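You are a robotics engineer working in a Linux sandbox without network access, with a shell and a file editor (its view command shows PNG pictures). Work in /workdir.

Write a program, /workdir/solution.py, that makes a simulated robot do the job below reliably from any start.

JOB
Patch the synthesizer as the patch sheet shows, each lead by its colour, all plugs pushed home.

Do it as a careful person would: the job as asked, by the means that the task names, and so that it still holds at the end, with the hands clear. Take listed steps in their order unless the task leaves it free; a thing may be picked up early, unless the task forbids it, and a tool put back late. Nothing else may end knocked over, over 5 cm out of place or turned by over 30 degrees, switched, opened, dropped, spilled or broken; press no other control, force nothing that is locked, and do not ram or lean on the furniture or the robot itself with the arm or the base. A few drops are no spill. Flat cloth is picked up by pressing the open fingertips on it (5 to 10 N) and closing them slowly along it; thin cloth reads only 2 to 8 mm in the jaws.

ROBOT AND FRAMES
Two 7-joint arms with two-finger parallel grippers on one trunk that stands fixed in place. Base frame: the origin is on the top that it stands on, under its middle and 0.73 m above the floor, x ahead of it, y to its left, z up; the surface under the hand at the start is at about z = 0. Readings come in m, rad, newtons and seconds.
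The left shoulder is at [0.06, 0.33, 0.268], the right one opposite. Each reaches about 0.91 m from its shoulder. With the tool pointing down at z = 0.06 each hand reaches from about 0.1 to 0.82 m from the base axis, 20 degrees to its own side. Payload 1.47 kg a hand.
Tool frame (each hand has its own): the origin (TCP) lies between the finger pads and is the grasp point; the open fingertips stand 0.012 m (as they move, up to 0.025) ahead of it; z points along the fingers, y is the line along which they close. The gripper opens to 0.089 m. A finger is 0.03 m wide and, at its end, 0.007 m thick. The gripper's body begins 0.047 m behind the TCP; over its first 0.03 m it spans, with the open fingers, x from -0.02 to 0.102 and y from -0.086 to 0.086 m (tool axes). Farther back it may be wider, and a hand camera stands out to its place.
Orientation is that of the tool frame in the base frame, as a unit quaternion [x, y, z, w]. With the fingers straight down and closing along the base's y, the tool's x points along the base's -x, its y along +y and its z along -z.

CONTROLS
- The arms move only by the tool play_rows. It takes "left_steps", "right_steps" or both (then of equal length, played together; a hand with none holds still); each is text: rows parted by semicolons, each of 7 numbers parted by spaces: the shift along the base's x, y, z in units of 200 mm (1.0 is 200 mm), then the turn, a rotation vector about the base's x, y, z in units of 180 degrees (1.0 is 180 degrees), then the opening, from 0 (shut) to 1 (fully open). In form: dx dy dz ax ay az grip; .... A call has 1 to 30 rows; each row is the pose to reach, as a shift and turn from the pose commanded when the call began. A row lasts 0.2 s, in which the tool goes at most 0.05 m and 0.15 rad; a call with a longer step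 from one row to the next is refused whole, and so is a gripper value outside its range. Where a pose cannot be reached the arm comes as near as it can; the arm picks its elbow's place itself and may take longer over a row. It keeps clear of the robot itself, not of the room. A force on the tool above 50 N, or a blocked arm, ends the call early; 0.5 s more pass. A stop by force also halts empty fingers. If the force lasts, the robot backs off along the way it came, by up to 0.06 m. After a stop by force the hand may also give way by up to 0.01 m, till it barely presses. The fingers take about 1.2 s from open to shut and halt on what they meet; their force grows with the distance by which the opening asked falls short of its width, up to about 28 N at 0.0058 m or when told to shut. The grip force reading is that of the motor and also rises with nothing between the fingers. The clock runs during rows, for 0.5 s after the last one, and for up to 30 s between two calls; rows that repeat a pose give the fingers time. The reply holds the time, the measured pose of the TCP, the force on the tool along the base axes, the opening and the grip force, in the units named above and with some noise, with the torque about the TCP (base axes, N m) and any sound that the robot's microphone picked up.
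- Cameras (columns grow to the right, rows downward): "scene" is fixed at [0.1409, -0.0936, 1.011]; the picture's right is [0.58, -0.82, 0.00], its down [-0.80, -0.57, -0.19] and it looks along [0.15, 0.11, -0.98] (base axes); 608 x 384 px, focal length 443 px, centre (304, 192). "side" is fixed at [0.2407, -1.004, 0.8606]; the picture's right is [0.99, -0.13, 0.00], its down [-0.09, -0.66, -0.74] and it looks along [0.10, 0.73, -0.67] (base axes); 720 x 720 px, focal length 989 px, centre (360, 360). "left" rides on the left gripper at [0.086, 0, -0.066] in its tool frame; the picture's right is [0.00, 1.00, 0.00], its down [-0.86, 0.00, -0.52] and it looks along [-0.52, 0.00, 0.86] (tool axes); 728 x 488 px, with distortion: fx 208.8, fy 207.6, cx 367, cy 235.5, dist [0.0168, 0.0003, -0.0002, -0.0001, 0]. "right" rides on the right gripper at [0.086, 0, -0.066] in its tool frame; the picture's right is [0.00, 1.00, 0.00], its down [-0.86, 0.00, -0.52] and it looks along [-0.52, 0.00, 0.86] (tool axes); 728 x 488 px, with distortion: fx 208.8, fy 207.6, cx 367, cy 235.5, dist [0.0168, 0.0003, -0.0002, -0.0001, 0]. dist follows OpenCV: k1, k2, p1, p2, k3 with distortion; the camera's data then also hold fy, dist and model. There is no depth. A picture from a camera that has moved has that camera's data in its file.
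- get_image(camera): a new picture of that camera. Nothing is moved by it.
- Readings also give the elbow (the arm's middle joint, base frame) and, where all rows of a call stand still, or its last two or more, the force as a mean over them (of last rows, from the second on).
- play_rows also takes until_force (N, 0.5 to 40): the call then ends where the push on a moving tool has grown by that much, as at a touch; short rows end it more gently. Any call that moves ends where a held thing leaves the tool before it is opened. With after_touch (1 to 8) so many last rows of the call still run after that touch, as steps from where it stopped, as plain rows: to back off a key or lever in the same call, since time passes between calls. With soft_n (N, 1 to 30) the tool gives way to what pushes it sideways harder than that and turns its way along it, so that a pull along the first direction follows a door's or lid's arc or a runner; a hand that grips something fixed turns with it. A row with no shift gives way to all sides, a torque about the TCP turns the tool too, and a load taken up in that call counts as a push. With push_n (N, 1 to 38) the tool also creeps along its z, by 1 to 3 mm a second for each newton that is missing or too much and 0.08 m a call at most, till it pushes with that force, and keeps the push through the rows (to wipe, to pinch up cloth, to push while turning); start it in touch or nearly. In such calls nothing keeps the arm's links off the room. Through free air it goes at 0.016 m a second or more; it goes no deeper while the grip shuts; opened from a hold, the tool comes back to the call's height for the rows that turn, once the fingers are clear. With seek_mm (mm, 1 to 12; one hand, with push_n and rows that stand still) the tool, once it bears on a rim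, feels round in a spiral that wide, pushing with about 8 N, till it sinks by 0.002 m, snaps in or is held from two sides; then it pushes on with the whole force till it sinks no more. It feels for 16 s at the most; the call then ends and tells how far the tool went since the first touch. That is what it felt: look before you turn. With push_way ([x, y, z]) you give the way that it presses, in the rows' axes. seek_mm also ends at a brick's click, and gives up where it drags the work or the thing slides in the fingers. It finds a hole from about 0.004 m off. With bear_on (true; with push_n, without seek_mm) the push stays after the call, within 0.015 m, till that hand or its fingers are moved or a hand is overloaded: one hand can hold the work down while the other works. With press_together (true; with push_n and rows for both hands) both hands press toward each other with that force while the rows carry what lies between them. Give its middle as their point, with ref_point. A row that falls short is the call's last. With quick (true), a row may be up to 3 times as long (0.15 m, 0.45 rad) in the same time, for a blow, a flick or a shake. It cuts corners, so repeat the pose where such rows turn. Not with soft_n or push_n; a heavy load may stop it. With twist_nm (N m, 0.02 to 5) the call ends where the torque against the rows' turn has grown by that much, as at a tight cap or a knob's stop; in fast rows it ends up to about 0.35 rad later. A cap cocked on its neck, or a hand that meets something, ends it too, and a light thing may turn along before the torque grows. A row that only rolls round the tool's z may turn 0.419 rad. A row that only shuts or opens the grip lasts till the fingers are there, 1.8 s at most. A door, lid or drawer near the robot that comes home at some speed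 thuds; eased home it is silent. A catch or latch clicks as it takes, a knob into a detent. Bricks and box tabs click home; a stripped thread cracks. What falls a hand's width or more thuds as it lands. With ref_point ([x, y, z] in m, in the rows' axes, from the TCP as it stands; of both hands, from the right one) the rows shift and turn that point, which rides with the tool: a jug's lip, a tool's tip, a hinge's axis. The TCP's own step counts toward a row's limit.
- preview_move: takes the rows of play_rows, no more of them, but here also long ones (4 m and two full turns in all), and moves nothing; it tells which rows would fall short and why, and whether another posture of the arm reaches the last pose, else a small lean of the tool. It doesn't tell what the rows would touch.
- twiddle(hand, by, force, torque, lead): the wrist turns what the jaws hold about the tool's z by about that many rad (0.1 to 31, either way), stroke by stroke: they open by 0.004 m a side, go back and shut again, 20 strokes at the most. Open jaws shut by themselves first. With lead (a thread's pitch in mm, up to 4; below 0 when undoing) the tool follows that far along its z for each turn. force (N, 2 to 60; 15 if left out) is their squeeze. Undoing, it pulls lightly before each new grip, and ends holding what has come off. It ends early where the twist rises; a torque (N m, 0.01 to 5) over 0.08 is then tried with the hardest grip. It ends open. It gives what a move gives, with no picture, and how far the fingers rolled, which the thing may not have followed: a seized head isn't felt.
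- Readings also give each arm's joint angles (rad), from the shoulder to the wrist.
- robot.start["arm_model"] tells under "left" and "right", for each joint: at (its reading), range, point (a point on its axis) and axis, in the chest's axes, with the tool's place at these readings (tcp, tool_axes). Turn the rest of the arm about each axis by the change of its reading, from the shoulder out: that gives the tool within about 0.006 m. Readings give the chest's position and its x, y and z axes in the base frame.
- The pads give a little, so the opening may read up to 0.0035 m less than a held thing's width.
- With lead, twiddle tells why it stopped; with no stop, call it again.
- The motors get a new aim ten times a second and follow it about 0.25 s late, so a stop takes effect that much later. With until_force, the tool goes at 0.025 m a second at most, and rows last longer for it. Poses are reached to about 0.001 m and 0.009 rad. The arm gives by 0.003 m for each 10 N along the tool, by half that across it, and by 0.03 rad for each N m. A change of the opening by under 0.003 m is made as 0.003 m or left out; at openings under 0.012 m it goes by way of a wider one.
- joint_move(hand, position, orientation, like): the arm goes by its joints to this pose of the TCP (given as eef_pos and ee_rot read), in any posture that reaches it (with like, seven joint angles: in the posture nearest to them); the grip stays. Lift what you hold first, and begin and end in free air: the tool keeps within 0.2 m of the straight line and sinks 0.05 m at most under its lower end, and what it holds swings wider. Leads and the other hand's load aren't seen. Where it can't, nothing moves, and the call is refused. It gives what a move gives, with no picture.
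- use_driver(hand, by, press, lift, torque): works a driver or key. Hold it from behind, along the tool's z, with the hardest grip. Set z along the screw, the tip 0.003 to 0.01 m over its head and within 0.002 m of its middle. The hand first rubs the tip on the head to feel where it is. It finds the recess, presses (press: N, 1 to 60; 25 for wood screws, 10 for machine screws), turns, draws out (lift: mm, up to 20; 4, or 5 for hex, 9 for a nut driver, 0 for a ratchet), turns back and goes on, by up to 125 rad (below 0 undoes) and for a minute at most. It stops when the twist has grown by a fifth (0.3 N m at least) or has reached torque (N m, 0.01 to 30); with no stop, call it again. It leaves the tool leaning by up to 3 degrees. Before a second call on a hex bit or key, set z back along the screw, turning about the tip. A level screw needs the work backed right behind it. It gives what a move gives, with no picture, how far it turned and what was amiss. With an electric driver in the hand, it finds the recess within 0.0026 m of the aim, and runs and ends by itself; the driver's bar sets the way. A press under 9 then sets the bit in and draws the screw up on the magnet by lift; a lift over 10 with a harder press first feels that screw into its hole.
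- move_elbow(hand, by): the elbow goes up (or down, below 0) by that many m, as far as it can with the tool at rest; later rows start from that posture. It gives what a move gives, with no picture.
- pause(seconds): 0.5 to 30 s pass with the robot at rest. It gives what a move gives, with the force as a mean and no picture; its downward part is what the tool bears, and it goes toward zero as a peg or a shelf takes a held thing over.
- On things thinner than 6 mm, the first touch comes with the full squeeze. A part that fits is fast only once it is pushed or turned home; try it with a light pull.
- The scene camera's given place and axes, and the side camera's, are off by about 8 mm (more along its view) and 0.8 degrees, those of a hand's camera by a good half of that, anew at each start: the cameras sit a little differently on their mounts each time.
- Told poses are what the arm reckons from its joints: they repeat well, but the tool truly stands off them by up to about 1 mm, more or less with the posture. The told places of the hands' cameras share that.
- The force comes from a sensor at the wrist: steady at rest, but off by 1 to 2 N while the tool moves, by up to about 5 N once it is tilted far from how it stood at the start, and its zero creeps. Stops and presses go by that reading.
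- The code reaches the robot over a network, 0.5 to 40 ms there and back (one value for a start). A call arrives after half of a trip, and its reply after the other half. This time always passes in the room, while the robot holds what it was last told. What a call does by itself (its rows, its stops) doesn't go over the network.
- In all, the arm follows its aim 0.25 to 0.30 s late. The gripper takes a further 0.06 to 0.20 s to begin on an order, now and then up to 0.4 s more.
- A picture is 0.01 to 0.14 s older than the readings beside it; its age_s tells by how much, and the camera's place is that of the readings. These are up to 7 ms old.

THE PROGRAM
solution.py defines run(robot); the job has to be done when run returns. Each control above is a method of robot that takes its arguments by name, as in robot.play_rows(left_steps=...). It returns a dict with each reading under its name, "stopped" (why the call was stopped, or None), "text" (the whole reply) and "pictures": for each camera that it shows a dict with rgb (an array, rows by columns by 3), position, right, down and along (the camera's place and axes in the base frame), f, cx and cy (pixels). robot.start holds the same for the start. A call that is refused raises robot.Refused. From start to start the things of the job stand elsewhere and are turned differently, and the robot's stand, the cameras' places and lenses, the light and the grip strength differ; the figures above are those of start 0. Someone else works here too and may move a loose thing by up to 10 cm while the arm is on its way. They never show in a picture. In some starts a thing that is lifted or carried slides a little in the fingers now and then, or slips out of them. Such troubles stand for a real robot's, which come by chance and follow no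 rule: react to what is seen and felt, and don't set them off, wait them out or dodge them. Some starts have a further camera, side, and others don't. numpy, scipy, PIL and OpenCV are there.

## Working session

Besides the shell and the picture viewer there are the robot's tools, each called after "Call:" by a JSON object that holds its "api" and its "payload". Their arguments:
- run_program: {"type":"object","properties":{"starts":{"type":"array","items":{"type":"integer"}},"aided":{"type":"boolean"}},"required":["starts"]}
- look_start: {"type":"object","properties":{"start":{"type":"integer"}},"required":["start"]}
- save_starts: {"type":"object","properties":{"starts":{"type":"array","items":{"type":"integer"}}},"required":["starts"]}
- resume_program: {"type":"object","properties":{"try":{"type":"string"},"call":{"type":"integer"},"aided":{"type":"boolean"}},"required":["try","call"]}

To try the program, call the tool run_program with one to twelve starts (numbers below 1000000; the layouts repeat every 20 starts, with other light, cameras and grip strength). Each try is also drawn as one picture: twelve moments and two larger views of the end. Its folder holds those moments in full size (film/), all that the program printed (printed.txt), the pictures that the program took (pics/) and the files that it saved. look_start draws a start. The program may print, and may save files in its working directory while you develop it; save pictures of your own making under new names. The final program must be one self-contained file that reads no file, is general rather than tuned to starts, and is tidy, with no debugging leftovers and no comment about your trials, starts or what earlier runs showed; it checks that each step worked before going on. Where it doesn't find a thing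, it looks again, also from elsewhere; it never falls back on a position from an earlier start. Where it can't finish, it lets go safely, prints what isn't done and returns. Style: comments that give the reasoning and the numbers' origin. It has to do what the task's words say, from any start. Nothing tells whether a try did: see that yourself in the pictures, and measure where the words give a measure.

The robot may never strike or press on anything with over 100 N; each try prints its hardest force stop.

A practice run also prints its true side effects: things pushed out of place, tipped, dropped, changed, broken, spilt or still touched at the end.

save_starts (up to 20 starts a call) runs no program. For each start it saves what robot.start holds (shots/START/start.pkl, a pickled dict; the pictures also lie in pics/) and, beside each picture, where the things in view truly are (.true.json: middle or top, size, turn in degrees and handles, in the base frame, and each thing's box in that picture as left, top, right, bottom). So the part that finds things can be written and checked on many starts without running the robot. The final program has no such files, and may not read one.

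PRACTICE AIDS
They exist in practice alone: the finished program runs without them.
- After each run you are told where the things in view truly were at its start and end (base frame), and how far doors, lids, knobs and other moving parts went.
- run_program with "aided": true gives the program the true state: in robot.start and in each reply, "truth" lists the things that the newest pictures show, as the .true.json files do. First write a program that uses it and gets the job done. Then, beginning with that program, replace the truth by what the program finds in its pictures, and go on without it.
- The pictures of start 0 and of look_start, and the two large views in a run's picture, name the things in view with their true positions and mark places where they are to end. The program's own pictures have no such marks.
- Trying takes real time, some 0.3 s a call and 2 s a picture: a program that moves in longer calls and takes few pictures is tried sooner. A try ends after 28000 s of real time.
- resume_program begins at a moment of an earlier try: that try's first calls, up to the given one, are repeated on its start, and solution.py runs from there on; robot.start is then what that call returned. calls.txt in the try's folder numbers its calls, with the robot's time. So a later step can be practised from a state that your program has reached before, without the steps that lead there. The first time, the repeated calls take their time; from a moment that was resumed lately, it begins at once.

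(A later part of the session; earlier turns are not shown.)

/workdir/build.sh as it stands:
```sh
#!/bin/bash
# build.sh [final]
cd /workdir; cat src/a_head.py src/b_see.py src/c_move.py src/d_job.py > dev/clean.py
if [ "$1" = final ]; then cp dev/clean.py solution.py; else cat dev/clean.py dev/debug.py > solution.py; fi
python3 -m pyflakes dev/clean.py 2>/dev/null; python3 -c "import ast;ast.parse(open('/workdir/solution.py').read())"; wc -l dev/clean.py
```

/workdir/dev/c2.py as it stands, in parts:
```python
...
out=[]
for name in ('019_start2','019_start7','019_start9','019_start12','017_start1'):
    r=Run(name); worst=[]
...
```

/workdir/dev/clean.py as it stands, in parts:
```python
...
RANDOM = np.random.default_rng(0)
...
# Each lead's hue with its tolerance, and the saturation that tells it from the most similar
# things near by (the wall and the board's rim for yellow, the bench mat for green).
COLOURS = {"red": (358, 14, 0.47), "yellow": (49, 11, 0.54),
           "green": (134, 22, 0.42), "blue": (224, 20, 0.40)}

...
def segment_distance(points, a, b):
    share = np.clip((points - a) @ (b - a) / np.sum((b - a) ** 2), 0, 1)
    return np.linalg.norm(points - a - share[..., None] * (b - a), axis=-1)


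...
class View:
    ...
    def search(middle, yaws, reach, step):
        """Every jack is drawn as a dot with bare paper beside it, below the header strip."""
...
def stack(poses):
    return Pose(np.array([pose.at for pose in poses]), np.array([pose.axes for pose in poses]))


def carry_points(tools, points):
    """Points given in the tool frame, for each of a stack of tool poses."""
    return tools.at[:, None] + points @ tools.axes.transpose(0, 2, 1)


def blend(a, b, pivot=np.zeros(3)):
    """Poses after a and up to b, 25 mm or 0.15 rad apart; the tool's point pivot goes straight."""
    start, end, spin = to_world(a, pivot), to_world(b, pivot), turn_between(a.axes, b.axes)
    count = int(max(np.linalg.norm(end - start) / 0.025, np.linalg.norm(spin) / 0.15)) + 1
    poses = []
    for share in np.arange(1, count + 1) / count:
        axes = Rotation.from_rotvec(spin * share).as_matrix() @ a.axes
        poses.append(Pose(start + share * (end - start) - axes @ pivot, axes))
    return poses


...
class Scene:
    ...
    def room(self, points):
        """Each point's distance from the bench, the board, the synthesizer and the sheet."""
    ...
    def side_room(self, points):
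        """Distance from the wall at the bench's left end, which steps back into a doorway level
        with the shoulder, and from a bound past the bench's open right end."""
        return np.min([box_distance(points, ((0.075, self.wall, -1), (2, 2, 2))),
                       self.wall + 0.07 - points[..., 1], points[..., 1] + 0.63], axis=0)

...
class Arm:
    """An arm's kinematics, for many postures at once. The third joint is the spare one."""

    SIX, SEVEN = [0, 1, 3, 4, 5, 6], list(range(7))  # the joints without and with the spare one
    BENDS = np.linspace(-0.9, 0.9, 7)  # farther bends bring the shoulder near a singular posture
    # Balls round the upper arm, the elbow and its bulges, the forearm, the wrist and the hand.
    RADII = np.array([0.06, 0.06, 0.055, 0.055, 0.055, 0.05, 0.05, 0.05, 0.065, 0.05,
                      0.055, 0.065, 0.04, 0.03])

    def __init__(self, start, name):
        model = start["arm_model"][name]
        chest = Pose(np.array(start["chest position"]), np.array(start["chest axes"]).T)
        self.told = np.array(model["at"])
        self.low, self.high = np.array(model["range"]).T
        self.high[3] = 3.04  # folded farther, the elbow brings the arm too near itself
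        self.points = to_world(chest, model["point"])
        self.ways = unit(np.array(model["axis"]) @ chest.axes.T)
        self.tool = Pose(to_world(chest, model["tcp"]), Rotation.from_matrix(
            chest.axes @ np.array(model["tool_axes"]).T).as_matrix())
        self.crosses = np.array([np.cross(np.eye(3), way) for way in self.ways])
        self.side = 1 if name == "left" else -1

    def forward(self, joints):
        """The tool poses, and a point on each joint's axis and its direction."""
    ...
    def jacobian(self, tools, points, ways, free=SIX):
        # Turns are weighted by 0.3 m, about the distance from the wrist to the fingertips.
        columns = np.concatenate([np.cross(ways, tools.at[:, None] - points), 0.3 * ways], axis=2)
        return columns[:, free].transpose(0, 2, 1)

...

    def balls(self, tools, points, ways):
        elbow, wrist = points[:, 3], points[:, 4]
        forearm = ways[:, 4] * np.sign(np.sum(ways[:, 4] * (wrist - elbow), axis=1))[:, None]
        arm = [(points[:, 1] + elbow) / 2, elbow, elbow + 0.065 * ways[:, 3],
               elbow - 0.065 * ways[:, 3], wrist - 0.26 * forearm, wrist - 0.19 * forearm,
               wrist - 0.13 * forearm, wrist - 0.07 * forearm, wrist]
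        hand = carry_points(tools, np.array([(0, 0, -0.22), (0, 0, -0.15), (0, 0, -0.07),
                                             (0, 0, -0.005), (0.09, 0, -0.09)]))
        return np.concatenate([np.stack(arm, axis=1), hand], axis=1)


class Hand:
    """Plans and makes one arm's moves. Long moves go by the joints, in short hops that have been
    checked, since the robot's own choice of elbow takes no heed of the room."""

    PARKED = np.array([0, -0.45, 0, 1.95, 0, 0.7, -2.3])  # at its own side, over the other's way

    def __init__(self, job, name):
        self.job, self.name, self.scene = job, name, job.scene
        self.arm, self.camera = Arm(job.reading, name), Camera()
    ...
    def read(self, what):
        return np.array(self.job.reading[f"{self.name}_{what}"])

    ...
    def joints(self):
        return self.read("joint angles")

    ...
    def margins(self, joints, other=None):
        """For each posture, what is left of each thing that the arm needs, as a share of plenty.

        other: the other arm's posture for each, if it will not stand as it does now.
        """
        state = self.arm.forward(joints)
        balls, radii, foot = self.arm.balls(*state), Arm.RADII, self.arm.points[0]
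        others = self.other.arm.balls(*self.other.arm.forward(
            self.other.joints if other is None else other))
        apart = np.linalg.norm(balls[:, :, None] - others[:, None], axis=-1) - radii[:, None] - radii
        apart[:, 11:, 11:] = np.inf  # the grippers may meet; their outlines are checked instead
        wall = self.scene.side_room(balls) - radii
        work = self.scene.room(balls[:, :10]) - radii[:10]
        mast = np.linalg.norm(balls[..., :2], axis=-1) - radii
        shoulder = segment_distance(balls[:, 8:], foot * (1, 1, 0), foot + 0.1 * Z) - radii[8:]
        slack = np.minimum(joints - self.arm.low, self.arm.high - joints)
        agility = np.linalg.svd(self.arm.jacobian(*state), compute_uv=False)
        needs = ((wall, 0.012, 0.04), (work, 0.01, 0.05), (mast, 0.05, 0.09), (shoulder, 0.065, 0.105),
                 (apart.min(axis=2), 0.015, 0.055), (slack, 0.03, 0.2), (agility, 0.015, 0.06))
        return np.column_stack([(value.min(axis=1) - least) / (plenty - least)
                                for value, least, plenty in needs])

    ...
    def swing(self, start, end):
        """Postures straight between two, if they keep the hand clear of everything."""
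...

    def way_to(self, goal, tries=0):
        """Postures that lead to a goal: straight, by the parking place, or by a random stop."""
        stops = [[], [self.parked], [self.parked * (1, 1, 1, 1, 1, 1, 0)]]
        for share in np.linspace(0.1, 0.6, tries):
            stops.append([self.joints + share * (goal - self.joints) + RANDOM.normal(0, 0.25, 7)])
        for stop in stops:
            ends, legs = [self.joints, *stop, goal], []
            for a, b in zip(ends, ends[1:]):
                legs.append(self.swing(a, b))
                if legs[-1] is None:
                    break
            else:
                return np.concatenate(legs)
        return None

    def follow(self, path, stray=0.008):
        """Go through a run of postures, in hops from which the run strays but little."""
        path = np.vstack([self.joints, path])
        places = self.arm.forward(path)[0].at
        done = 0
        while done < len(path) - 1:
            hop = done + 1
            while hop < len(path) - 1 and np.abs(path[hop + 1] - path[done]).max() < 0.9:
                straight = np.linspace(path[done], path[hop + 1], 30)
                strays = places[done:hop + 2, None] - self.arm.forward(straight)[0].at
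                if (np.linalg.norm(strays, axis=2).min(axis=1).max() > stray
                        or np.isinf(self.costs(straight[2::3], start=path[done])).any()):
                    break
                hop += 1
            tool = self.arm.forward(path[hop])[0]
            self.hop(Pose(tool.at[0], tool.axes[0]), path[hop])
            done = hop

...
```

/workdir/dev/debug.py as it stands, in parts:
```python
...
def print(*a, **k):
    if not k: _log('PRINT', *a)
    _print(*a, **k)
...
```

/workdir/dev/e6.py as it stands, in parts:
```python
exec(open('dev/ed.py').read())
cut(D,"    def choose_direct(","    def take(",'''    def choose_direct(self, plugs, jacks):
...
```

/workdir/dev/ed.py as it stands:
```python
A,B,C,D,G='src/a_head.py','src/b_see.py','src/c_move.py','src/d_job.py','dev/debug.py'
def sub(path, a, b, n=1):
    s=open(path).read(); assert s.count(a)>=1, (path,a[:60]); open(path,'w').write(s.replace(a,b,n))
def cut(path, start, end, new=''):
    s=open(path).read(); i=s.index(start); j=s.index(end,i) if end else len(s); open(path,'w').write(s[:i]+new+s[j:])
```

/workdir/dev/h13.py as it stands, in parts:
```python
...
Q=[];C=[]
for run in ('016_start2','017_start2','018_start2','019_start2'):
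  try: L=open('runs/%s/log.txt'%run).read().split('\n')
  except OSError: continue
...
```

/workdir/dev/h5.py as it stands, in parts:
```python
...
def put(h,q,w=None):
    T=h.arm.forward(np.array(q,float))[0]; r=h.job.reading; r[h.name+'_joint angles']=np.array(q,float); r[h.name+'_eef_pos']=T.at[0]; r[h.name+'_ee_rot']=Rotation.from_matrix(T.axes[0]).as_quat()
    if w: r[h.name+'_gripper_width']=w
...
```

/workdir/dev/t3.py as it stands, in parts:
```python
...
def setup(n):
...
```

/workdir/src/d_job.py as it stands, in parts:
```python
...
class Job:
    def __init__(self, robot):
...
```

```bash
cd /workdir; cat dev/h5.py | head -60; cat dev/h8.py; grep -h REFUSED runs/019*/log.txt | sed -E "s/^\[ *[0-9]+\] *//" | python3 -c "
import sys,re,ast
for l in sys.stdin:
    d=ast.literal_eval(re.search(r'\{.*\}',l).group(0)); print(d['hand'],[round(x,3) for x in d['position']],[round(x,2) for x in d['like']])"
```

```text
exec(open('dev/t3.py').read().split("if __name__")[0])
import glob
def load(run,i,n=0):
    job=setup(n); sc=job.scene; d=pickle.load(open(glob.glob(f'runs/{run}*')[0]+'/snaps.pkl','rb'))[i]
    sc.synth, sc.sheet, sc.seated, sc.wall, job.patch, job.last_seen = Pose(*d['synth']), Pose(*d['sheet']), d['seated'], d.get('wall', d['synth'][0][1] + 0.5), d['patch'], d['last']
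    sc.loose = {c: [Plug(*p) for p in v] for c, v in d['loose'].items()}
    [h.choose_parking() for h in job.hands]
    return job
def put(h,q,w=None):
    T=h.arm.forward(np.array(q,float))[0]; r=h.job.reading; r[h.name+'_joint angles']=np.array(q,float); r[h.name+'_eef_pos']=T.at[0]; r[h.name+'_ee_rot']=Rotation.from_matrix(T.axes[0]).as_quat()
    if w: r[h.name+'_gripper_width']=w
if __name__=='__main__':
    job=load('010',6); h=job.left; sc=job.scene; sc.loose['green']=[]
    put(job.right,Hand.PARKED); put(h,[0.38,-0.51,0.63,2.5,-0.52,0.58,1.74],0.015); h.held=Plug(np.array([0,0,0.0195]),Z)
    place=sc.jack(('OUT',5)); yaws=np.arange(-180,180,10)
    tools = stack([upright(h.held, place + (COLLAR - TIP) * Z, yaw) for yaw in yaws])
    q,c=h.best_postures(tools,Hand.PARKED[None]); room=sc.hand_room(tools,0.027)
    for y,a,b,r in zip(yaws,q,c,room):
        p,k=carry_route(h,h.pose,h.joints,upright(h.held,place+HOVER*Z,y),h.held,OVER_CORDS); print(y,a.round(2),b.round(2),r.round(3),k)
exec(open('dev/h5.py').read().split("if __name__=='__main__':\n    job=load")[0])
def gs(g): return g and '%s y%.3f open %.3f cost %.2f ax %s q %s'%(g.hand.name,g.plug.centre[1],g.opening,g.cost,g.held.axis.round(2),g.joints.round(2))
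for n in map(int,sys.argv[1:]):
    job=setup(n); sc=job.scene
    for h in job.hands: put(h,h.parked,0.03)
    job.patch=dict(blue=[('OUT',0),('IN',2)],yellow=[('OUT',1),('IN',5)],red=[('OUT',3),('IN',0)],green=[('OUT',5),('IN',3)])
    for c in ('red','green','blue','yellow'):
        t=time.time(); r=job.choose_direct(sc.loose[c],job.patch[c]); print(n,c,'%.1fs'%(time.time()-t),r and (gs(r[0]),len(r[1]),r[2]))
        for j in job.patch[c]: sc.seated[j]=c
        sc.loose[c]=[]
right [0.219, 0.251, 0.176] [1.12, 0.49, 0.3, 1.57, -0.34, 1.1, -1.56]
right [0.219, 0.251, 0.162] [1.11, 0.5, 0.3, 1.58, -0.33, 1.08, -1.56]
right [0.219, 0.251, 0.176] [1.12, 0.49, 0.3, 1.57, -0.34, 1.11, -1.56]
right [0.128, -0.459, 0.249] [-2.24, -1.0, 0.3, 2.7, 0.49, 1.96, 1.52]
right [0.225, -0.413, 0.239] [-2.23, -1.18, 0.6, 2.73, 0.79, 2.21, 1.08]
left [0.193, -0.178, 0.164] [1.29, 0.25, -0.0, 1.91, 0.09, 0.99, -1.74]
left [0.193, -0.178, 0.164] [1.28, 0.25, -0.0, 1.91, 0.1, 0.99, -1.75]
left [0.193, -0.178, 0.164] [1.29, 0.25, -0.0, 1.91, 0.08, 0.99, -1.74]
left [0.193, -0.178, 0.164] [1.29, 0.25, -0.0, 1.91, 0.09, 0.99, -1.75]
left [0.193, -0.178, 0.164] [1.29, 0.25, -0.0, 1.91, 0.09, 0.99, -1.75]
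left [0.194, -0.178, 0.164] [1.28, 0.25, -0.0, 1.91, 0.09, 0.99, -1.75]
right [0.122, 0.157, 0.197] [0.64, 0.21, 0.9, 1.95, -0.28, 1.13, -1.63]
right [0.121, 0.157, 0.195] [0.59, 0.16, 0.9, 2.02, -0.15, 1.03, -1.76]
right [0.121, 0.157, 0.195] [0.58, 0.16, 0.9, 2.02, -0.15, 1.03, -1.76]
left [0.233, -0.209, 0.069] [0.91, 0.69, 0.6, 1.68, -0.82, 1.16, -0.83]
```

```bash
cd /workdir; cat > dev/h14.py <<'E'
exec(open('dev/h5.py').read().split("if __name__=='__main__':\n    job=load")[0])
import re,ast
for n in (12,9,2):
    job=setup(n); H={'l':job.left,'r':job.right}; last={}; ok=[]
    for l in open('runs/019_start%d/log.txt'%n):
        m=re.search(r'(joint|play_) ([lr]) #(\d+).* q \[([^]]*)\]',l)
        def info(k,q):
            h=H[k]; b=h.arm.balls(*h.arm.forward(q))[0]; d=np.linalg.norm(b[:,:2],axis=1)-Arm.RADII; j=d.argmin()
            o=h.other.arm.balls(*h.other.arm.forward(last.get('r' if k=='l' else 'l',Hand.PARKED)))[0]
            ap=np.linalg.norm(b[:,None]-o,axis=-1)-Arm.RADII[:,None]-Arm.RADII
            foot=h.other.arm.points[0]; sh=(segment_distance(b,foot*(1,1,0),foot+0.1*Z)-Arm.RADII).min()
            return (round(d[j],3),int(j),b[j].round(2).tolist(),'apart',round(ap.min(),3),'ofoot',round(sh,3))
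        if m:
            q=np.array(m.group(4).split(),float); last[m.group(2)]=q
            if m.group(1)=='joint': ok.append(info(m.group(2),q))
        elif 'REFUSED' in l:
            d=ast.literal_eval(re.search(r'\{.*\}',l).group(0)); k=d['hand'][0]; q=np.array(d['like'])
            print(n,'REF',k,*info(k,q),'from',last[k],'mid',*info(k,(q+last[k])/2)[:1],'to',q.round(2))
    for o in sorted(ok)[:5]: print('   ok',*o)
E
python3 dev/h14.py
```

```text
12 REF r 0.104 4 [0.15, -0.05, 0.54] apart 0.071 ofoot 0.063 from [ 1.14  0.45  0.32  1.23 -0.31  1.47 -1.63] mid 0.102 to [ 1.12  0.49  0.3   1.57 -0.34  1.1  -1.56]
12 REF r 0.103 2 [0.06, -0.14, 0.51] apart 0.077 ofoot 0.063 from [ 1.1   0.46  0.38  1.23 -0.31  1.48 -1.62] mid 0.106 to [ 1.11  0.5   0.3   1.58 -0.33  1.08 -1.56]
12 REF r 0.104 4 [0.15, -0.05, 0.54] apart 0.072 ofoot 0.063 from [ 1.13  0.44  0.34  1.25 -0.3   1.46 -1.63] mid 0.102 to [ 1.12  0.49  0.3   1.57 -0.34  1.11 -1.56]
   ok 0.058 3 [-0.07, 0.09, 0.4] apart 0.233 ofoot 0.385
   ok 0.076 9 [0.06, -0.11, 0.42] apart 0.302 ofoot 0.397
   ok 0.076 9 [0.07, -0.1, 0.44] apart 0.292 ofoot 0.389
   ok 0.078 9 [0.06, -0.11, 0.5] apart 0.285 ofoot 0.409
   ok 0.086 2 [0.05, -0.13, 0.5] apart 0.11 ofoot 0.081
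9 REF l 0.1 5 [0.14, 0.05, 0.52] apart 0.134 ofoot 0.118 from [ 1.23  0.17  0.06  1.6   0.06  1.38 -1.71] mid 0.102 to [ 1.29  0.25 -0.    1.91  0.09  0.99 -1.74]
9 REF l 0.102 5 [0.14, 0.05, 0.52] apart 0.134 ofoot 0.118 from [ 1.21  0.17  0.07  1.6   0.08  1.39 -1.71] mid 0.105 to [ 1.28  0.25 -0.    1.91  0.1   0.99 -1.75]
9 REF l 0.099 5 [0.14, 0.05, 0.52] apart 0.134 ofoot 0.118 from [ 1.23  0.16  0.06  1.6   0.06  1.38 -1.7 ] mid 0.102 to [ 1.29  0.25 -0.    1.91  0.08  0.99 -1.74]
9 REF l 0.101 5 [0.14, 0.05, 0.52] apart 0.134 ofoot 0.118 from [ 1.24  0.17  0.04  1.6   0.07  1.38 -1.7 ] mid 0.103 to [ 1.29  0.25 -0.    1.91  0.09  0.99 -1.75]
9 REF l 0.101 5 [0.14, 0.05, 0.52] apart 0.134 ofoot 0.118 from [ 1.23  0.16  0.06  1.61  0.06  1.38 -1.71] mid 0.103 to [ 1.29  0.25 -0.    1.91  0.09  0.99 -1.75]
9 REF l 0.101 5 [0.14, 0.05, 0.52] apart 0.134 ofoot 0.118 from [ 1.22  0.17  0.07  1.6   0.07  1.38 -1.71] mid 0.103 to [ 1.28  0.25 -0.    1.91  0.09  0.99 -1.75]
9 REF r 0.065 6 [0.11, -0.02, 0.51] apart 0.071 ofoot 0.113 from [ 0.67  0.12  0.87  1.7  -0.18  1.42 -1.73] mid 0.06 to [ 0.64  0.21  0.9   1.95 -0.28  1.13 -1.63]
9 REF r 0.071 7 [0.12, 0.02, 0.48] apart 0.09 ofoot 0.119 from [ 0.65  0.06  0.82  1.76 -0.05  1.34 -1.83] mid 0.067 to [ 0.59  0.16  0.9   2.02 -0.15  1.03 -1.76]
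9 REF r 0.071 7 [0.12, 0.02, 0.48] apart 0.09 ofoot 0.119 from [ 0.65  0.05  0.82  1.77 -0.04  1.34 -1.84] mid 0.066 to [ 0.58  0.16  0.9   2.02 -0.15  1.03 -1.76]
9 REF l 0.115 3 [0.11, 0.13, 0.49] apart 0.103 ofoot 0.067 from [ 0.92  0.53  0.61  1.61 -0.69  1.31 -0.96] mid 0.119 to [ 0.91  0.69  0.6   1.68 -0.82  1.16 -0.83]
   ok 0.03 8 [0.09, 0.01, 0.42] apart 0.19 ofoot 0.236
   ok 0.031 8 [0.1, 0.01, 0.42] apart 0.192 ofoot 0.237
   ok 0.032 8 [0.1, 0.0, 0.53] apart 0.164 ofoot 0.254
   ok 0.054 7 [0.1, 0.03, 0.57] apart 0.054 ofoot 0.114
   ok 0.057 7 [0.11, 0.01, 0.57] apart 0.073 ofoot 0.12
2 REF r 0.15 3 [0.15, -0.14, 0.48] apart 0.332 ofoot 0.435 from [-1.99 -0.94  0.24  2.69  0.48  1.87  1.66] mid 0.125 to [-2.24 -1.    0.3   2.7   0.49  1.96  1.52]
2 REF r 0.17 3 [0.19, -0.13, 0.45] apart 0.342 ofoot 0.426 from [-1.94 -1.06  0.52  2.69  0.75  2.07  1.31] mid 0.134 to [-2.23 -1.18  0.6   2.73  0.79  2.21  1.08]
   ok 0.055 9 [0.1, -0.03, 0.35] apart 0.267 ofoot 0.317
   ok 0.057 3 [0.02, -0.11, 0.47] apart 0.274 ofoot 0.387
   ok 0.069 8 [0.13, 0.02, 0.7] apart 0.129 ofoot 0.345
   ok 0.078 2 [0.05, -0.12, 0.49] apart 0.287 ofoot 0.412
   ok 0.083 8 [0.13, 0.07, 0.5] apart 0.225 ofoot 0.278
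```

```bash
cd /workdir; cat > dev/h14.py <<'E'
exec(open('dev/h5.py').read().split("if __name__=='__main__':\n    job=load")[0])
import re,ast
REF=[];OK=[]
for run in ('019_start12','019_start9','019_start2','019_start7','017_start1','017_start2'):
    n=int(run.split('start')[1])
    job=setup(n); H={'l':job.left,'r':job.right}; last={}
    def sh(h,q):
        t,p,w=h.arm.forward(q); s=p[0,0]*(1,1,0)+0.268*Z
        return np.array([s+0.06*w[0,1],s-0.06*w[0,1],s-0.11*Z,s-0.2*Z])
    def info(k,q):
        h=H[k]; b=h.arm.balls(*h.arm.forward(q))[0]
        o=sh(h.other,last.get('r' if k=='l' else 'l',Hand.PARKED)); s=sh(h,q)
        ap=np.linalg.norm(b[:,None]-o,axis=-1)-Arm.RADII[:,None]-0.065
        own=np.linalg.norm(b[8:,None]-s,axis=-1)-Arm.RADII[8:,None]-0.065
        i=np.unravel_index(ap.argmin(),ap.shape); j=np.unravel_index(own.argmin(),own.shape)
        return (round(ap.min(),3),int(i[0]),int(i[1])),(round(own.min(),3),int(j[0])+8,int(j[1])),k,run
    for l in open('runs/%s/log.txt'%run):
        m=re.search(r'(joint|play_) ([lr]) #(\d+).* q \[([^]]*)\]',l)
        if m:
            q=np.array(m.group(4).split(),float); last[m.group(2)]=q
            if m.group(1)=='joint': OK.append(info(m.group(2),q))
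        elif 'REFUSED' in l:
            d=ast.literal_eval(re.search(r'\{.*\}',l).group(0)); REF.append(info(d['hand'][0],np.array(d['like'])))
f=lambda r:re.sub(r'np.float64\(([^)]*)\)',r'\1',str(r))
for r in REF: print('REF',f(r))
for r in sorted(OK)[:8]: print('ok',f(r))
for r in sorted(OK,key=lambda r:r[1])[:8]: print('ok own',f(r))
print(job.left.arm.points[:2],job.left.arm.ways[1],job.right.arm.ways[1])
E
python3 dev/h14.py
```

```text
REF ((-0.035, 13, 1), (0.402, 8, 0), 'r', '019_start12')
REF ((-0.029, 13, 1), (0.4, 8, 0), 'r', '019_start12')
REF ((-0.035, 13, 1), (0.402, 8, 0), 'r', '019_start12')
REF ((-0.001, 13, 0), (0.347, 8, 1), 'l', '019_start9')
REF ((-0.0, 13, 0), (0.348, 8, 1), 'l', '019_start9')
REF ((-0.001, 13, 0), (0.347, 8, 1), 'l', '019_start9')
REF ((-0.001, 13, 0), (0.348, 8, 1), 'l', '019_start9')
REF ((-0.0, 13, 0), (0.347, 8, 1), 'l', '019_start9')
REF ((-0.001, 13, 0), (0.348, 8, 1), 'l', '019_start9')
REF ((-0.007, 11, 1), (0.296, 8, 0), 'r', '019_start9')
REF ((-0.002, 11, 1), (0.281, 8, 0), 'r', '019_start9')
REF ((-0.001, 11, 1), (0.281, 8, 0), 'r', '019_start9')
REF ((-0.014, 9, 0), (0.369, 8, 1), 'l', '019_start9')
REF ((0.35, 3, 1), (-0.009, 12, 0), 'r', '019_start2')
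REF ((0.335, 3, 1), (-0.009, 11, 0), 'r', '019_start2')
ok ((-0.023, 13, 0), (0.389, 8, 1), 'l', '019_start9')
ok ((-0.023, 13, 0), (0.389, 8, 1), 'l', '019_start9')
ok ((-0.009, 13, 0), (0.382, 8, 1), 'l', '019_start9')
ok ((-0.001, 13, 0), (0.39, 8, 0), 'l', '019_start9')
ok ((0.001, 13, 0), (0.347, 8, 1), 'l', '019_start9')
ok ((0.001, 13, 1), (0.419, 8, 0), 'r', '019_start12')
ok ((0.006, 11, 1), (0.294, 8, 0), 'r', '019_start9')
ok ((0.007, 13, 1), (0.43, 8, 0), 'r', '019_start12')
ok own ((0.313, 11, 1), (-0.013, 11, 1), 'r', '019_start9')
ok own ((0.314, 11, 1), (-0.013, 11, 1), 'r', '019_start9')
ok own ((0.314, 11, 1), (-0.013, 11, 1), 'r', '019_start9')
ok own ((0.312, 11, 1), (-0.011, 11, 1), 'r', '019_start9')
ok own ((0.312, 11, 1), (-0.011, 11, 1), 'r', '019_start9')
ok own ((0.312, 11, 1), (-0.011, 11, 1), 'r', '019_start9')
ok own ((0.318, 10, 1), (-0.01, 11, 1), 'r', '019_start2')
ok own ((0.323, 10, 1), (-0.01, 11, 1), 'r', '017_start2')
[[0.06  0.33  0.268]
 [0.06  0.33  0.268]] [0.335 0.942 0.   ] [-0.943  0.333  0.   ]
```

```bash
cd /workdir; for a in "019_start2 21" "019_start2 27" "019_start2 14" "019_start9 6" "019_start9 8"; do ./sg $a "choose_grip [0-9]|<- take|<- find_loose" 260; ./sg $a "play_|view|<- take" 150 | grep -B3 "<- take" | head -3; done
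```

```text
<- find_loose 21.2s ['c[0.4115 0.113 0.0366] ax[-0.18 0.714 -0.676]']
<- choose_grip 1.3s right c[0.4115 0.113 0.0366] ax[-0.18 0.714 -0.676] open 0.023 cost 3.30 held [0.035 0. 0.0285] [0.98 0. 0.21] q [ 1.02 0.73 -0. 1.42 -0.38 1.4 -0.65]
<- take TROUBLE something lies under the fingers [('y', [0.363, -0.005, 0.076], -126.0, 0), ('y', [0.309, -0.206, 0.076], -143.0, 1), ('g', [0.411, 0.116, 0.036], 159.0, 47), ('g', [0.308, -0.106, 0.076], -110.0, 0), ('r', [0.363, -0.106, 0.076], 99.0, 0), ('r
play_ r #978 t2072 [0.4165, 0.0917, 0.099] q [ 1. 0.71 0.04 1.41 -0.41 1.42 -0.65] F [-0.7, 0.7, -0.3] w 0.0228 ['stops so far: 2, the hardest at 50 N
play_ r #979 t2073 [0.4164, 0.092, 0.0968] q [ 0.99 0.71 0.04 1.42 -0.41 1.42 -0.64] F [-0.5, 1.2, -0.4] w 0.0228 3 ['stops so far: 2, the hardest at 
play_ r #980 t2074 [0.4166, 0.0918, 0.0981] q [ 0.99 0.71 0.04 1.42 -0.41 1.42 -0.64] F [-0.5, 0.6, -0.7] w 0.0228 ['stops so far: 2, the hardest at 5
<- find_loose 22.0s ['c[0.4101 0.1119 0.0365] ax[-0.196 0.718 -0.668]']
<- choose_grip 1.4s left c[0.4101 0.1119 0.0365] ax[-0.196 0.718 -0.668] open 0.014 cost 4.75 held [-0.0346 -0. 0.0298] [-0.97 -0. 0.23] q [ 0.67 0. -0. 2.61 1.36 0.17 -1.74]
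<- take TROUBLE something lies under the fingers [('y', [0.363, -0.005, 0.076], -125.0, 0), ('y', [0.309, -0.206, 0.076], -143.0, 0), ('g', [0.409, 0.115, 0.036], 170.0, 47), ('g', [0.309, -0.106, 0.076], -110.0, 0), ('r', [0.363, -0.106, 0.076], 100.0, 0), ('
play_ l #1233 t2628 [0.4134, 0.0892, 0.0993] q [-0.22 -0.07 0.88 2.63 1.29 0.23 -1.64] F [1.0, 0.5, 0.7] w 0.014 [
play_ l #1234 t2629 [0.4134, 0.0897, 0.0986] q [-0.22 -0.07 0.87 2.63 1.29 0.23 -1.64] F [0.6, 1.1, 0.8] w 0.014 3 [
play_ l #1235 t2630 [0.4135, 0.0896, 0.0994] q [-0.22 -0.08 0.87 2.63 1.28 0.23 -1.64] F [1.2, 0.4, 0.0] w 0.014 [
<- find_loose 12.0s ['c[ 0.5483 -0.2653 0.0147] ax[ 0.579 -0.815 0.038]']
<- choose_grip 0.5s right c[ 0.5483 -0.2653 0.0147] ax[ 0.579 -0.815 0.038] open 0.023 cost 2.79 held [0.0084 0. 0.0196] [ 0.98 -0. -0.21] q [ 0.09 0.35 -0. 2.23 0.46 0.55 0.63]
<- take TROUBLE something lies under the fingers [('y', [0.273, -0.274, 0.017], -89.0, 90), ('y', [0.274, -0.318, 0.017], -89.0, 90), ('g', [0.41, 0.116, 0.036], 154.0, 48), ('g', [0.308, -0.106, 0.076], -109.0, 0), ('r', [0.363, -0.106, 0.076], 98.0, 0), ('r'
play_ r #700 t1471 [0.5387, -0.2556, 0.0496] q [0.08 0.31 0.01 2.23 0.42 0.58 0.67] F [0.0, 0.5, 0.3] w 0.0228 ['stops so far: 2, the hardest at 50 N'
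play_ r #701 t1472 [0.5392, -0.2558, 0.0456] q [0.08 0.32 0.01 2.23 0.43 0.57 0.66] F [-0.3, 0.3, 0.5] w 0.0228 3 ['stops so far: 2, the hardest at 50
play_ r #702 t1473 [0.5391, -0.2559, 0.0466] q [0.08 0.32 0.01 2.23 0.43 0.57 0.67] F [0.1, 0.5, 0.2] w 0.0228 ['stops so far: 2, the hardest at 50 N'
<- find_loose 10.2s ['c[0.3042 0.1068 0.074 ] ax[ 0.544 -0.839 0. ]', 'c[0.1987 0.0671 0.0175] ax[-0.128 -0.966 -0.225]']
<- choose_grip 0.5s left c[0.3042 0.1068 0.074 ] ax[ 0.544 -0.839 0. ] open 0.030 cost 0.29 held [ 0.004 -0. 0.0185] [1. 0. 0.] q [ 0.73 -0.27 -0. 2.76 -0. 0.65 -0.27]
<- take TROUBLE something lies under the fingers [('y', [0.222, -0.189, 0.017], -89.0, 90), ('y', [0.223, -0.233, 0.017], -89.0, 90), ('g', [0.312, -0.119, 0.076], -153.0, 0), ('g', [0.255, -0.02, 0.076], -37.0, 1), ('r', [0.31, -0.019, 0.076], -87.0, 0), ('r'
play_ l #474 t997 [0.2977, 0.1177, 0.1073] q [ 0.71 -0.31 0.02 2.74 0.01 0.71 -0.28] F [-0.7, 0.7, 0.9] w 0.0307 ['head pan, tilt: [-0.023, 1.093]']
play_ l #475 t999 [0.2976, 0.1171, 0.0968] q [ 0.71 -0.28 0.02 2.75 0.01 0.67 -0.27] F [-1.1, 0.7, 2.3] w 0.0307 3 ['head pan, tilt: [-0.023, 1.093]',
play_ l #476 t1000 [0.2972, 0.1171, 0.0978] q [ 0.71 -0.28 0.02 2.75 0.01 0.67 -0.27] F [-0.8, 0.8, 1.4] w 0.0307 ['head pan, tilt: [-0.023, 1.093]']
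<- find_loose 8.4s ['c[0.3028 0.1058 0.074 ] ax[ 0.487 -0.874 -0. ]', 'c[0.1993 0.0673 0.0182] ax[-0.118 -0.971 -0.206]']
<- choose_grip 0.5s left c[0.3028 0.1058 0.074 ] ax[ 0.487 -0.874 -0. ] open 0.030 cost 0.77 held [ 0.0087 -0. 0.0198] [ 0.98 0. -0.21] q [ 0.77 -0.13 -0. 2.58 -0.08 0.9 -0.24]
<- take TROUBLE something lies under the fingers [('y', [0.222, -0.189, 0.017], -89.0, 90), ('y', [0.223, -0.233, 0.017], -89.0, 90), ('g', [0.312, -0.119, 0.076], -153.0, 0), ('g', [0.255, -0.02, 0.076], -37.0, 1), ('r', [0.31, -0.019, 0.076], -87.0, 0), ('r'
play_ l #536 t1110 [0.2966, 0.117, 0.109] q [ 0.73 -0.16 0.04 2.56 -0.07 0.94 -0.25] F [-1.6, 1.2, 0.3] w 0.0307 ['head pan, tilt: [-0.023, 1.093]']
play_ l #537 t1112 [0.2966, 0.1161, 0.0991] q [ 0.72 -0.14 0.05 2.57 -0.07 0.91 -0.25] F [-1.7, 1.0, 1.4] w 0.0307 3 ['head pan, tilt: [-0.023, 1.093]
play_ l #538 t1113 [0.2961, 0.117, 0.0998] q [ 0.72 -0.14 0.04 2.57 -0.07 0.91 -0.25] F [-1.6, 0.8, 1.5] w 0.0307 ['head pan, tilt: [-0.023, 1.093]']
```

```bash
cd /workdir; ./sg 019_start2 12 . 190 | sed -E "s/\['(stops so far|hardest press).*//" | awk '/regrip/{p=1} p' | tail -32
```

```text
play_ l #614 t1289 [0.3352, 0.0591, 0.3164] q [-0.04 -0.77 0.5 2.5 0.86 1.11 -0.04] F [0.6, 0.4, -1.1] w 0.0148 3.5 
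play_ l #615 t1291 [0.3531, 0.0183, 0.3159] q [-0.01 -0.75 0.58 2.56 1.17 0.87 -0.01] F [0.3, 0.8, -0.6] w 0.0148 3.5 
play_ l #616 t1293 [0.3569, 0.008, 0.338] q [ 0. -0.75 0.57 2.54 1.21 0.85 0.04] F [0.4, 0.2, -0.9] w 0.0148 3.5 
joint r #617 t1295 [0.5359, -0.2826, 0.5254] q [ 0.06 -0.49 0. 2.03 0.13 0.8 -1.4 ] F [0.4, 1.5, 0.2] w 0.0396 
joint r #618 t1297 [0.5033, -0.2352, 0.4824] q [ 0.12 -0.54 0. 2.12 0.28 0.89 -0.5 ] F [0.4, 1.0, 0.4] w 0.0396 
joint r #619 t1299 [0.4625, -0.188, 0.4449] q [ 0.17 -0.59 0.01 2.2 0.42 0.98 0.39] F [0.2, 0.8, 0.2] w 0.0396 
joint r #620 t1300 [0.4143, -0.144, 0.4145] q [ 0.22 -0.63 0.01 2.29 0.57 1.07 1.28] F [0.5, 1.1, 0.4] w 0.0396 
joint r #621 t1302 [0.3611, -0.1041, 0.3915] q [ 0.27 -0.68 0.02 2.38 0.71 1.17 2.17] F [-0.1, 0.9, 0.5] w 0.0396 
joint r #622 t1304 [0.323, -0.081, 0.3805] q [ 0.31 -0.71 0.02 2.44 0.81 1.23 2.77] F [-0.4, 0.8, 0.4] w 0.0396 
probe c[ 0.3523 -0.0036 0.3263] ax[-0.878 -0.338 -0.338] [('b', [0.362, 0.044, 0.076], -137.0, 0), ('b', [0.35, -0.004, 0.326], -178.0, 70)]
joint r #623 t1306 [0.3231, -0.0463, 0.3457] q [ 0.46 -0.66 0.02 2.5 0.83 1.04 2.78] F [0.0, 0.7, 0.4] w 0.0396 
play_ r #624 t1308 [0.3226, -0.0248, 0.325] q [ 0.49 -0.61 0.07 2.53 0.89 0.95 2.76] F [0.1, 0.7, 1.0] w 0.0396 6 
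play_ r #625 t1309 [0.3226, -0.0248, 0.325] q [ 0.49 -0.61 0.07 2.53 0.89 0.95 2.75] F [0.1, 0.6, 0.9] w 0.0064 
play_ l #626 t1310 [0.3568, 0.0079, 0.3377] q [ 0. -0.75 0.57 2.53 1.21 0.86 0.04] F [0.7, 0.1, -0.4] w 0.0256 
<- regrip TROUBLE the left arm has no room for a straight move 
<- plug_in TROUBLE the left arm has no room for a straight move 
PRINT Trouble: the left arm has no room for a straight move.
let_go blue
let_go blue
lay_down blue
play_ r #627 t1315 [0.3232, -0.0903, 0.3178] q [ 0.44 -0.61 -0.07 2.48 0.67 1.19 2.5 ] F [0.0, 1.0, 0.3] w 0.006 3.5 
play_ r #628 t1319 [0.3288, -0.1709, 0.3169] q [ 0.43 -0.59 -0.21 2.38 0.4 1.4 2.17] F [0.2, 0.9, 0.6] w 0.006 3.5 
joint r #629 t1320 [0.3287, -0.1714, 0.3168] q [ 0.15 -0.58 0. 2.37 0.51 1.46 2.06] F [0.0, 0.5, 0.1] w 0.006 
play_ r #630 t1324 [0.3382, -0.2436, 0.2718] q [ 0.14 -0.55 -0.07 2.43 0.27 1.41 1.66] F [0.4, 1.2, 0.2] w 0.006 3.5 
play_ r #631 t1328 [0.343, -0.2763, 0.2241] q [ 0.14 -0.53 -0.09 2.53 0.17 1.27 1.46] F [0.2, 1.0, 0.6] w 0.006 3.5 
play_ r #632 t1331 [0.3502, -0.3346, 0.2206] q [ 0.12 -0.6 -0.14 2.59 -0.04 1.19 1.15] F [0.2, 2.0, 0.3] w 0.006 3.5 
play_ r #633 t1335 [0.3507, -0.3473, 0.149] q [ 0.1 -0.53 -0.16 2.76 -0.1 0.9 1.07] F [0.5, 2.0, 0.3] w 0.006 3.5 
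play_ r #634 t1339 [0.3512, -0.3474, 0.055] q [ 0.1 -0.24 -0.18 2.88 -0.1 0.5 1.06] F [0.4, 2.7, 1.5] w 0.006 3.5 
NOTE t1341 
play_ r #635 t1341 [0.3507, -0.3469, 0.0342] q [ 0.11 -0.15 -0.19 2.88 -0.06 0.4 1.03] F [0.4, 1.7, 1.9] w 0.006 3 
<- let_go TROUBLE the right arm was stopped: stopped in row 4 (right hand): the force on the tool passed its limit at 50 N (the readings are from after the stop); the commanded pose is now t
PRINT Letting go: the right arm was stopped: stopped in row 4 (right hand): the force on the tool passed its limit at 50 N (the readings are from after the stop); the commanded pose is now t
```

```bash
cd /workdir; ./sg 019_start9 5 . 170 | sed -E "s/\['head pan[^']*'//; s/q \[[^]]*\]//" | awk '/<- take/{p=1} p' | head -50
```

```text
<- take 10.7s c[0.3042 0.1076 0.0742] ax[ 0.607 -0.79 0.085]
TRUTH [('b', [0.305, 0.106, 0.075], -143.0, 90), ('b', [0.196, 0.064, 0.017], -179.0, 90)]
regrip blue
play_ r #427 t881 [0.5599, -0.329, 0.5724]  F [0.3, 0.1, 0.3] w 0.04 ]
play_ l #428 t886 [0.2959, 0.1186, 0.1908]  F [0.0, 1.4, -0.7] w 0.0154 3.5 ]
play_ l #429 t888 [0.2954, 0.119, 0.2231]  F [-0.3, 0.6, -2.3] w 0.0154 3.5 , 'stopped in row 5 (
play_ l #430 t892 [0.2962, 0.1193, 0.1426]  F [0.9, 1.2, 0.0] w 0.0154 8 ]
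PRINT A cord has tugged at the hand.
play_ l #431 t897 [0.296, 0.1192, 0.2197]  F [-0.4, 0.3, -2.1] w 0.0154 3.5 , 'stopped in row 12 (
play_ l #432 t901 [0.2963, 0.1193, 0.1423]  F [0.3, 0.9, 0.1] w 0.0154 8 ]
PRINT A cord has tugged at the hand.
play_ l #433 t905 [0.2959, 0.1189, 0.2201]  F [-0.8, 0.4, -2.0] w 0.0154 3.5 , 'stopped in row 
play_ l #434 t909 [0.297, 0.1194, 0.1427]  F [0.4, 1.0, -0.1] w 0.0154 8 ]
PRINT A cord has tugged at the hand.
play_ l #435 t913 [0.2958, 0.12, 0.2213]  F [-1.2, 0.6, -2.3] w 0.0154 3.5 , 'stopped in row 13
play_ l #436 t916 [0.2969, 0.1193, 0.1643]  F [0.7, 0.7, 0.0] w 0.0154 8 ]
PRINT A cord has tugged at the hand.
play_ l #437 t920 [0.297, 0.1198, 0.22]  F [-0.9, 0.7, -2.9] w 0.0154 3.5 , 'stopped in row 8 (
play_ l #438 t922 [0.2975, 0.119, 0.1653]  F [0.4, 0.9, 0.1] w 0.0154 8 ]
PRINT A cord has tugged at the hand.
<- regrip TROUBLE the cord is caught 
<- plug_in TROUBLE the cord is caught 
PRINT Trouble: the cord is caught.
let_go blue
let_go blue
lay_down blue
play_ l #439 t926 [0.2971, 0.119, 0.2218]  F [-0.8, 0.6, -2.1] w 0.0154 3.5 , 'stopped in row 8
play_ l #440 t929 [0.2975, 0.1192, 0.1646]  F [0.6, 0.7, 0.2] w 0.0154 8 ]
PRINT A cord has tugged at the hand.
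play_ l #441 t932 [0.2971, 0.119, 0.2206]  F [-0.7, 0.5, -2.5] w 0.0154 3.5 , 'stopped in row 9
play_ l #442 t935 [0.2979, 0.1193, 0.1649]  F [0.4, 1.0, -0.1] w 0.0154 8 ]
PRINT A cord has tugged at the hand.
play_ l #443 t938 [0.2976, 0.1179, 0.2202]  F [-1.1, 0.7, -3.2] w 0.0154 3.5 , 'stopped in row 8
play_ l #444 t941 [0.2979, 0.1197, 0.1664]  F [0.3, 1.0, 0.0] w 0.0154 8 ]
PRINT A cord has tugged at the hand.
<- lay_down TROUBLE the cord is caught 
PRINT Laying the blue plug down: the cord is caught.
play_ l #445 t945 [0.2985, 0.1187, 0.0945]  F [-0.4, 1.2, 0.9] w 0.0154 3 , 'stopped in row 9 (
play_ l #446 t946 [0.2977, 0.1197, 0.0943]  F [-0.1, 0.9, 0.2] w 0.0275 ]
play_ l #447 t951 [0.2977, 0.1199, 0.1917]  F [-0.7, 0.9, -0.7] w 0.0275 3 ]
play_ l #448 t956 [0.2978, 0.1193, 0.2875]  F [-0.8, 0.7, -0.2] w 0.0275 3 ]
play_ l #449 t957 [0.2975, 0.1193, 0.3119]  F [-0.3, 0.7, -0.5] w 0.0275 3 ]
joint l #450 t958 [0.2973, 0.1192, 0.3119]  F [-0.5, 1.0, -0.2] w 0.0275 ]
```

```bash
cd /workdir; cat > dev/p1.py <<'E'
exec(open('dev/ed.py').read())
sub(A,'''# things near by (the wall and the board's rim for yellow, the bench mat for green).
''','''# things near by (the wall and the board's rim for yellow, the bench mat for green). In the
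# hand's shadow the light is warmer, which takes green down to a hue of about 104.
''')
sub(A,'''"green": (134, 22, 0.42), "blue": (224, 20, 0.40)''','''"green": (126, 31, 0.42), "blue": (226, 24, 0.40)''')

# arm model
cut(C,'    # Balls round the upper arm','    def __init__(self, start, name)','''    # Balls round the upper arm, the elbow and its bulges, the forearm, the wrist and the hand.
    RADII = np.array([0.06, 0.06, 0.055, 0.055, 0.055, 0.055, 0.05, 0.05, 0.05, 0.065, 0.05,
                      0.055, 0.065, 0.04, 0.03])
    WRIST, FLANGE, PALM = 9, 11, 12  # their places among the balls
    BASE_RADIUS = 0.065

''')
cut(C,'    def balls(self','class Hand:','''    def balls(self, tools, points, ways):
        elbow, hinge, wrist = points[:, 3], ways[:, 3], points[:, 4]
        forearm = ways[:, 4] * np.sign(np.sum(ways[:, 4] * (wrist - elbow), axis=1))[:, None]
        arm = [(points[:, 1] + elbow) / 2, elbow, elbow + 0.065 * hinge, elbow - 0.065 * hinge,
               wrist - 0.26 * forearm + 0.05 * hinge,
               *(wrist - length * forearm for length in (0.26, 0.19, 0.13, 0.07, 0))]
        hand = carry_points(tools, np.array([(0, 0, -0.22), (0, 0, -0.15), (0, 0, -0.07),
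                                             (0, 0, -0.005), (0.09, 0, -0.09)]))
        return np.concatenate([np.stack(arm, axis=1), hand], axis=1)

    def base(self, tools, points, ways):
        """Balls round the shoulder's two bulges and its pedestal."""
        shoulder, hinge = points[:, 1], ways[:, 1]
        return np.stack([shoulder + 0.06 * hinge, shoulder - 0.06 * hinge,
                         shoulder - 0.11 * Z, shoulder - 0.2 * Z], axis=1)


''')
cut(C,'        state = self.arm.forward(joints)\n        balls, radii, foot','        return np.column_stack([(value','''        state = self.arm.forward(joints)
        beside = self.other.arm.forward(self.other.joints if other is None else other)
        balls, radii = self.arm.balls(*state), Arm.RADII
        apart = gaps(balls, self.other.arm.balls(*beside)) - radii[:, None] - radii
        apart[:, Arm.PALM:, Arm.PALM:] = np.inf  # the grippers' outlines are checked instead
        bases = np.minimum(*(gaps(balls[:, Arm.WRIST:], base).min(axis=2) for base in
                             (self.arm.base(*state), self.other.arm.base(*beside))))
        wall = self.scene.side_room(balls) - radii
        work = (self.scene.room(balls) - radii)[:, :Arm.FLANGE]
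        mast = np.linalg.norm(balls[..., :2], axis=-1) - radii
        slack = np.minimum(joints - self.arm.low, self.arm.high - joints)
        agility = np.linalg.svd(self.arm.jacobian(*state), compute_uv=False)
        needs = ((wall, 0.008, 0.04), (work, 0.01, 0.05), (mast, 0.05, 0.09),
                 (bases - radii[Arm.WRIST:] - Arm.BASE_RADIUS, 0.005, 0.04),
                 (apart.min(axis=2), 0.015, 0.055), (slack, 0.03, 0.2), (agility, 0.015, 0.06))
''')
sub(C,'''def blend(a, b, pivot''','''def gaps(a, b):
    """The distance from each point of a to each point of b."""
    return np.linalg.norm(a[..., None, :] - b[..., None, :, :], axis=-1)


def blend(a, b, pivot''')

cut(C,'    def way_to(self','    def follow(self','''    def way_to(self, goal, tries=0):
        """Postures that lead to a goal: straight, by the parking place, or by random stops."""
        stops = [self.joints, self.parked, self.parked * (1, 1, 1, 1, 1, 1, 0)]
        for share in np.linspace(0.1, 0.7, tries):
            stray = RANDOM.normal(0, 0.25, 7) + RANDOM.normal(0, 0.3) * np.array([-1, 0, 1, 0, 0, 0, 0])
            stops.append(self.joints + share * (goal - self.joints) + stray)
        reached = [self.joints[None]]
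        for stop in stops:
            nearest = min(reached, key=lambda path: np.abs(path[-1] - stop)[:6].max())
            for path in reached[:1] + [nearest] * (nearest is not reached[0]):
                leg = path if stop is stops[0] else self.swing(path[-1], stop)
                if leg is not None:
                    reached.append(np.concatenate([path, leg]))
                    rest = self.swing(stop, goal)
                    if rest is not None:
                        return np.concatenate([reached[-1], rest])
                    break
        return None

''')
E
python3 dev/p1.py; ./build.sh; cat > dev/h15.py <<'E'
exec(open('dev/h5.py').read().split("if __name__=='__main__':\n    job=load")[0])
job=setup(2); h=job.left; put(job.right,job.right.parked,0.03); print(h.parked.round(2), h.margins(h.parked[None]).round(2))
for q in ([0.37,0.19,0.32,1.84,0.35,1.18,-2.92],[0.12,0.24,0.6,1.88,0.28,1.11,-2.88],[0.87,0.15,0.05,1.87,-0.01,1.13,-2.21],[0.34,-0.35,0.22,2.23,0.08,1.26,-2.62]):
    put(h,q,0.03); t=time.time(); r=[h.way_to(h.parked,100) for _ in range(5)]; print(h.margins(h.joints[None]).round(2),[None if p is None else len(p) for p in r],time.time()-t)
E
python3 dev/h15.py; python3 dev/h8.py 2 9 0
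```

```text
1976 dev/clean.py
[-0.42 -0.48  0.3   1.94  0.3   0.73 -2.51] [[0.5  8.49 2.77 9.15 8.9  3.05 1.56]]
[[0.9  5.8  3.67 8.77 5.31 0.61 2.17]] [15, 15, 13, 12, 23] 2.2972347736358643
[[0.62 5.48 4.11 8.65 5.57 0.85 1.99]] [14, 14, 18, 13, 9] 1.3403990268707275
[[1.83 7.6  3.03 5.64 3.67 4.79 2.25]] [24, 15, 17, 18, 17] 2.079231023788452
[[-0.6   8.61  4.44  5.85  7.56  2.38  2.62]] [10, 10, 10, 10, 10] 0.05147242546081543
2 red 5.2s ('right y-0.369 open 0.030 cost 0.83 ax [0.57 0.   0.82] q [ 0.51  0.52 -0.6   2.24  0.14  1.43  2.87]', 63, ('OUT', 3))
2 green 6.0s ('right y0.207 open 0.030 cost 2.19 ax [ 0.64 -0.    0.77] q [ 0.89  1.01 -0.    1.19  0.72  1.51 -2.38]', 25, ('IN', 3))
2 blue 17.3s ('right y0.156 open 0.030 cost 2.14 ax [0.57 0.   0.82] q [ 0.83  1.02 -0.    1.21  0.65  1.66 -2.51]', 27, ('OUT', 0))
2 yellow 6.5s ('right y-0.318 open 0.030 cost 1.41 ax [ 0.5  -0.    0.87] q [-0.64  0.61  0.6   2.18 -0.15  1.51 -2.84]', 28, ('IN', 5))
9 red 2.1s ('right y-0.283 open 0.030 cost 1.25 ax [ 0.57 -0.    0.82] q [-0.56  0.39  0.6   2.44 -0.02  1.32 -2.89]', 21, ('OUT', 3))
9 green 11.3s ('left y0.292 open 0.030 cost 1.92 ax [0.64 0.   0.77] q [-0.49  0.27  0.6   2.53 -0.06  1.27 -2.88]', 27, ('IN', 3))
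9 blue 24.2s ('left y0.241 open 0.030 cost 1.00 ax [0.64 0.   0.77] q [-0.38  0.29  0.6   2.51  0.06  1.24 -2.9 ]', 26, ('OUT', 0))
9 yellow 5.7s ('right y-0.232 open 0.030 cost 0.82 ax [0.57 0.   0.82] q [-0.35  0.42  0.6   2.4   0.02  1.33 -2.85]', 27, ('IN', 5))
0 red 1.9s ('right y-0.311 open 0.030 cost 1.09 ax [0.5  0.   0.87] q [-0.55  0.62  0.6   2.16 -0.2   1.53 -2.86]', 22, ('OUT', 3))
0 green 4.5s ('left y0.265 open 0.030 cost 1.89 ax [0.71 0.   0.71] q [-0.11  0.3   0.3   2.37  0.02  1.27 -2.91]', 26, ('IN', 3))
0 blue 6.1s ('left y0.214 open 0.030 cost 0.94 ax [0.57 0.   0.82] q [-0.03  0.49  0.3   2.19  0.11  1.42 -2.91]', 27, ('IN', 2))
0 yellow 6.2s ('right y-0.260 open 0.030 cost 0.82 ax [0.57 0.   0.82] q [-0.44  0.54  0.6   2.22 -0.09  1.42 -2.83]', 27, ('IN', 5))
```

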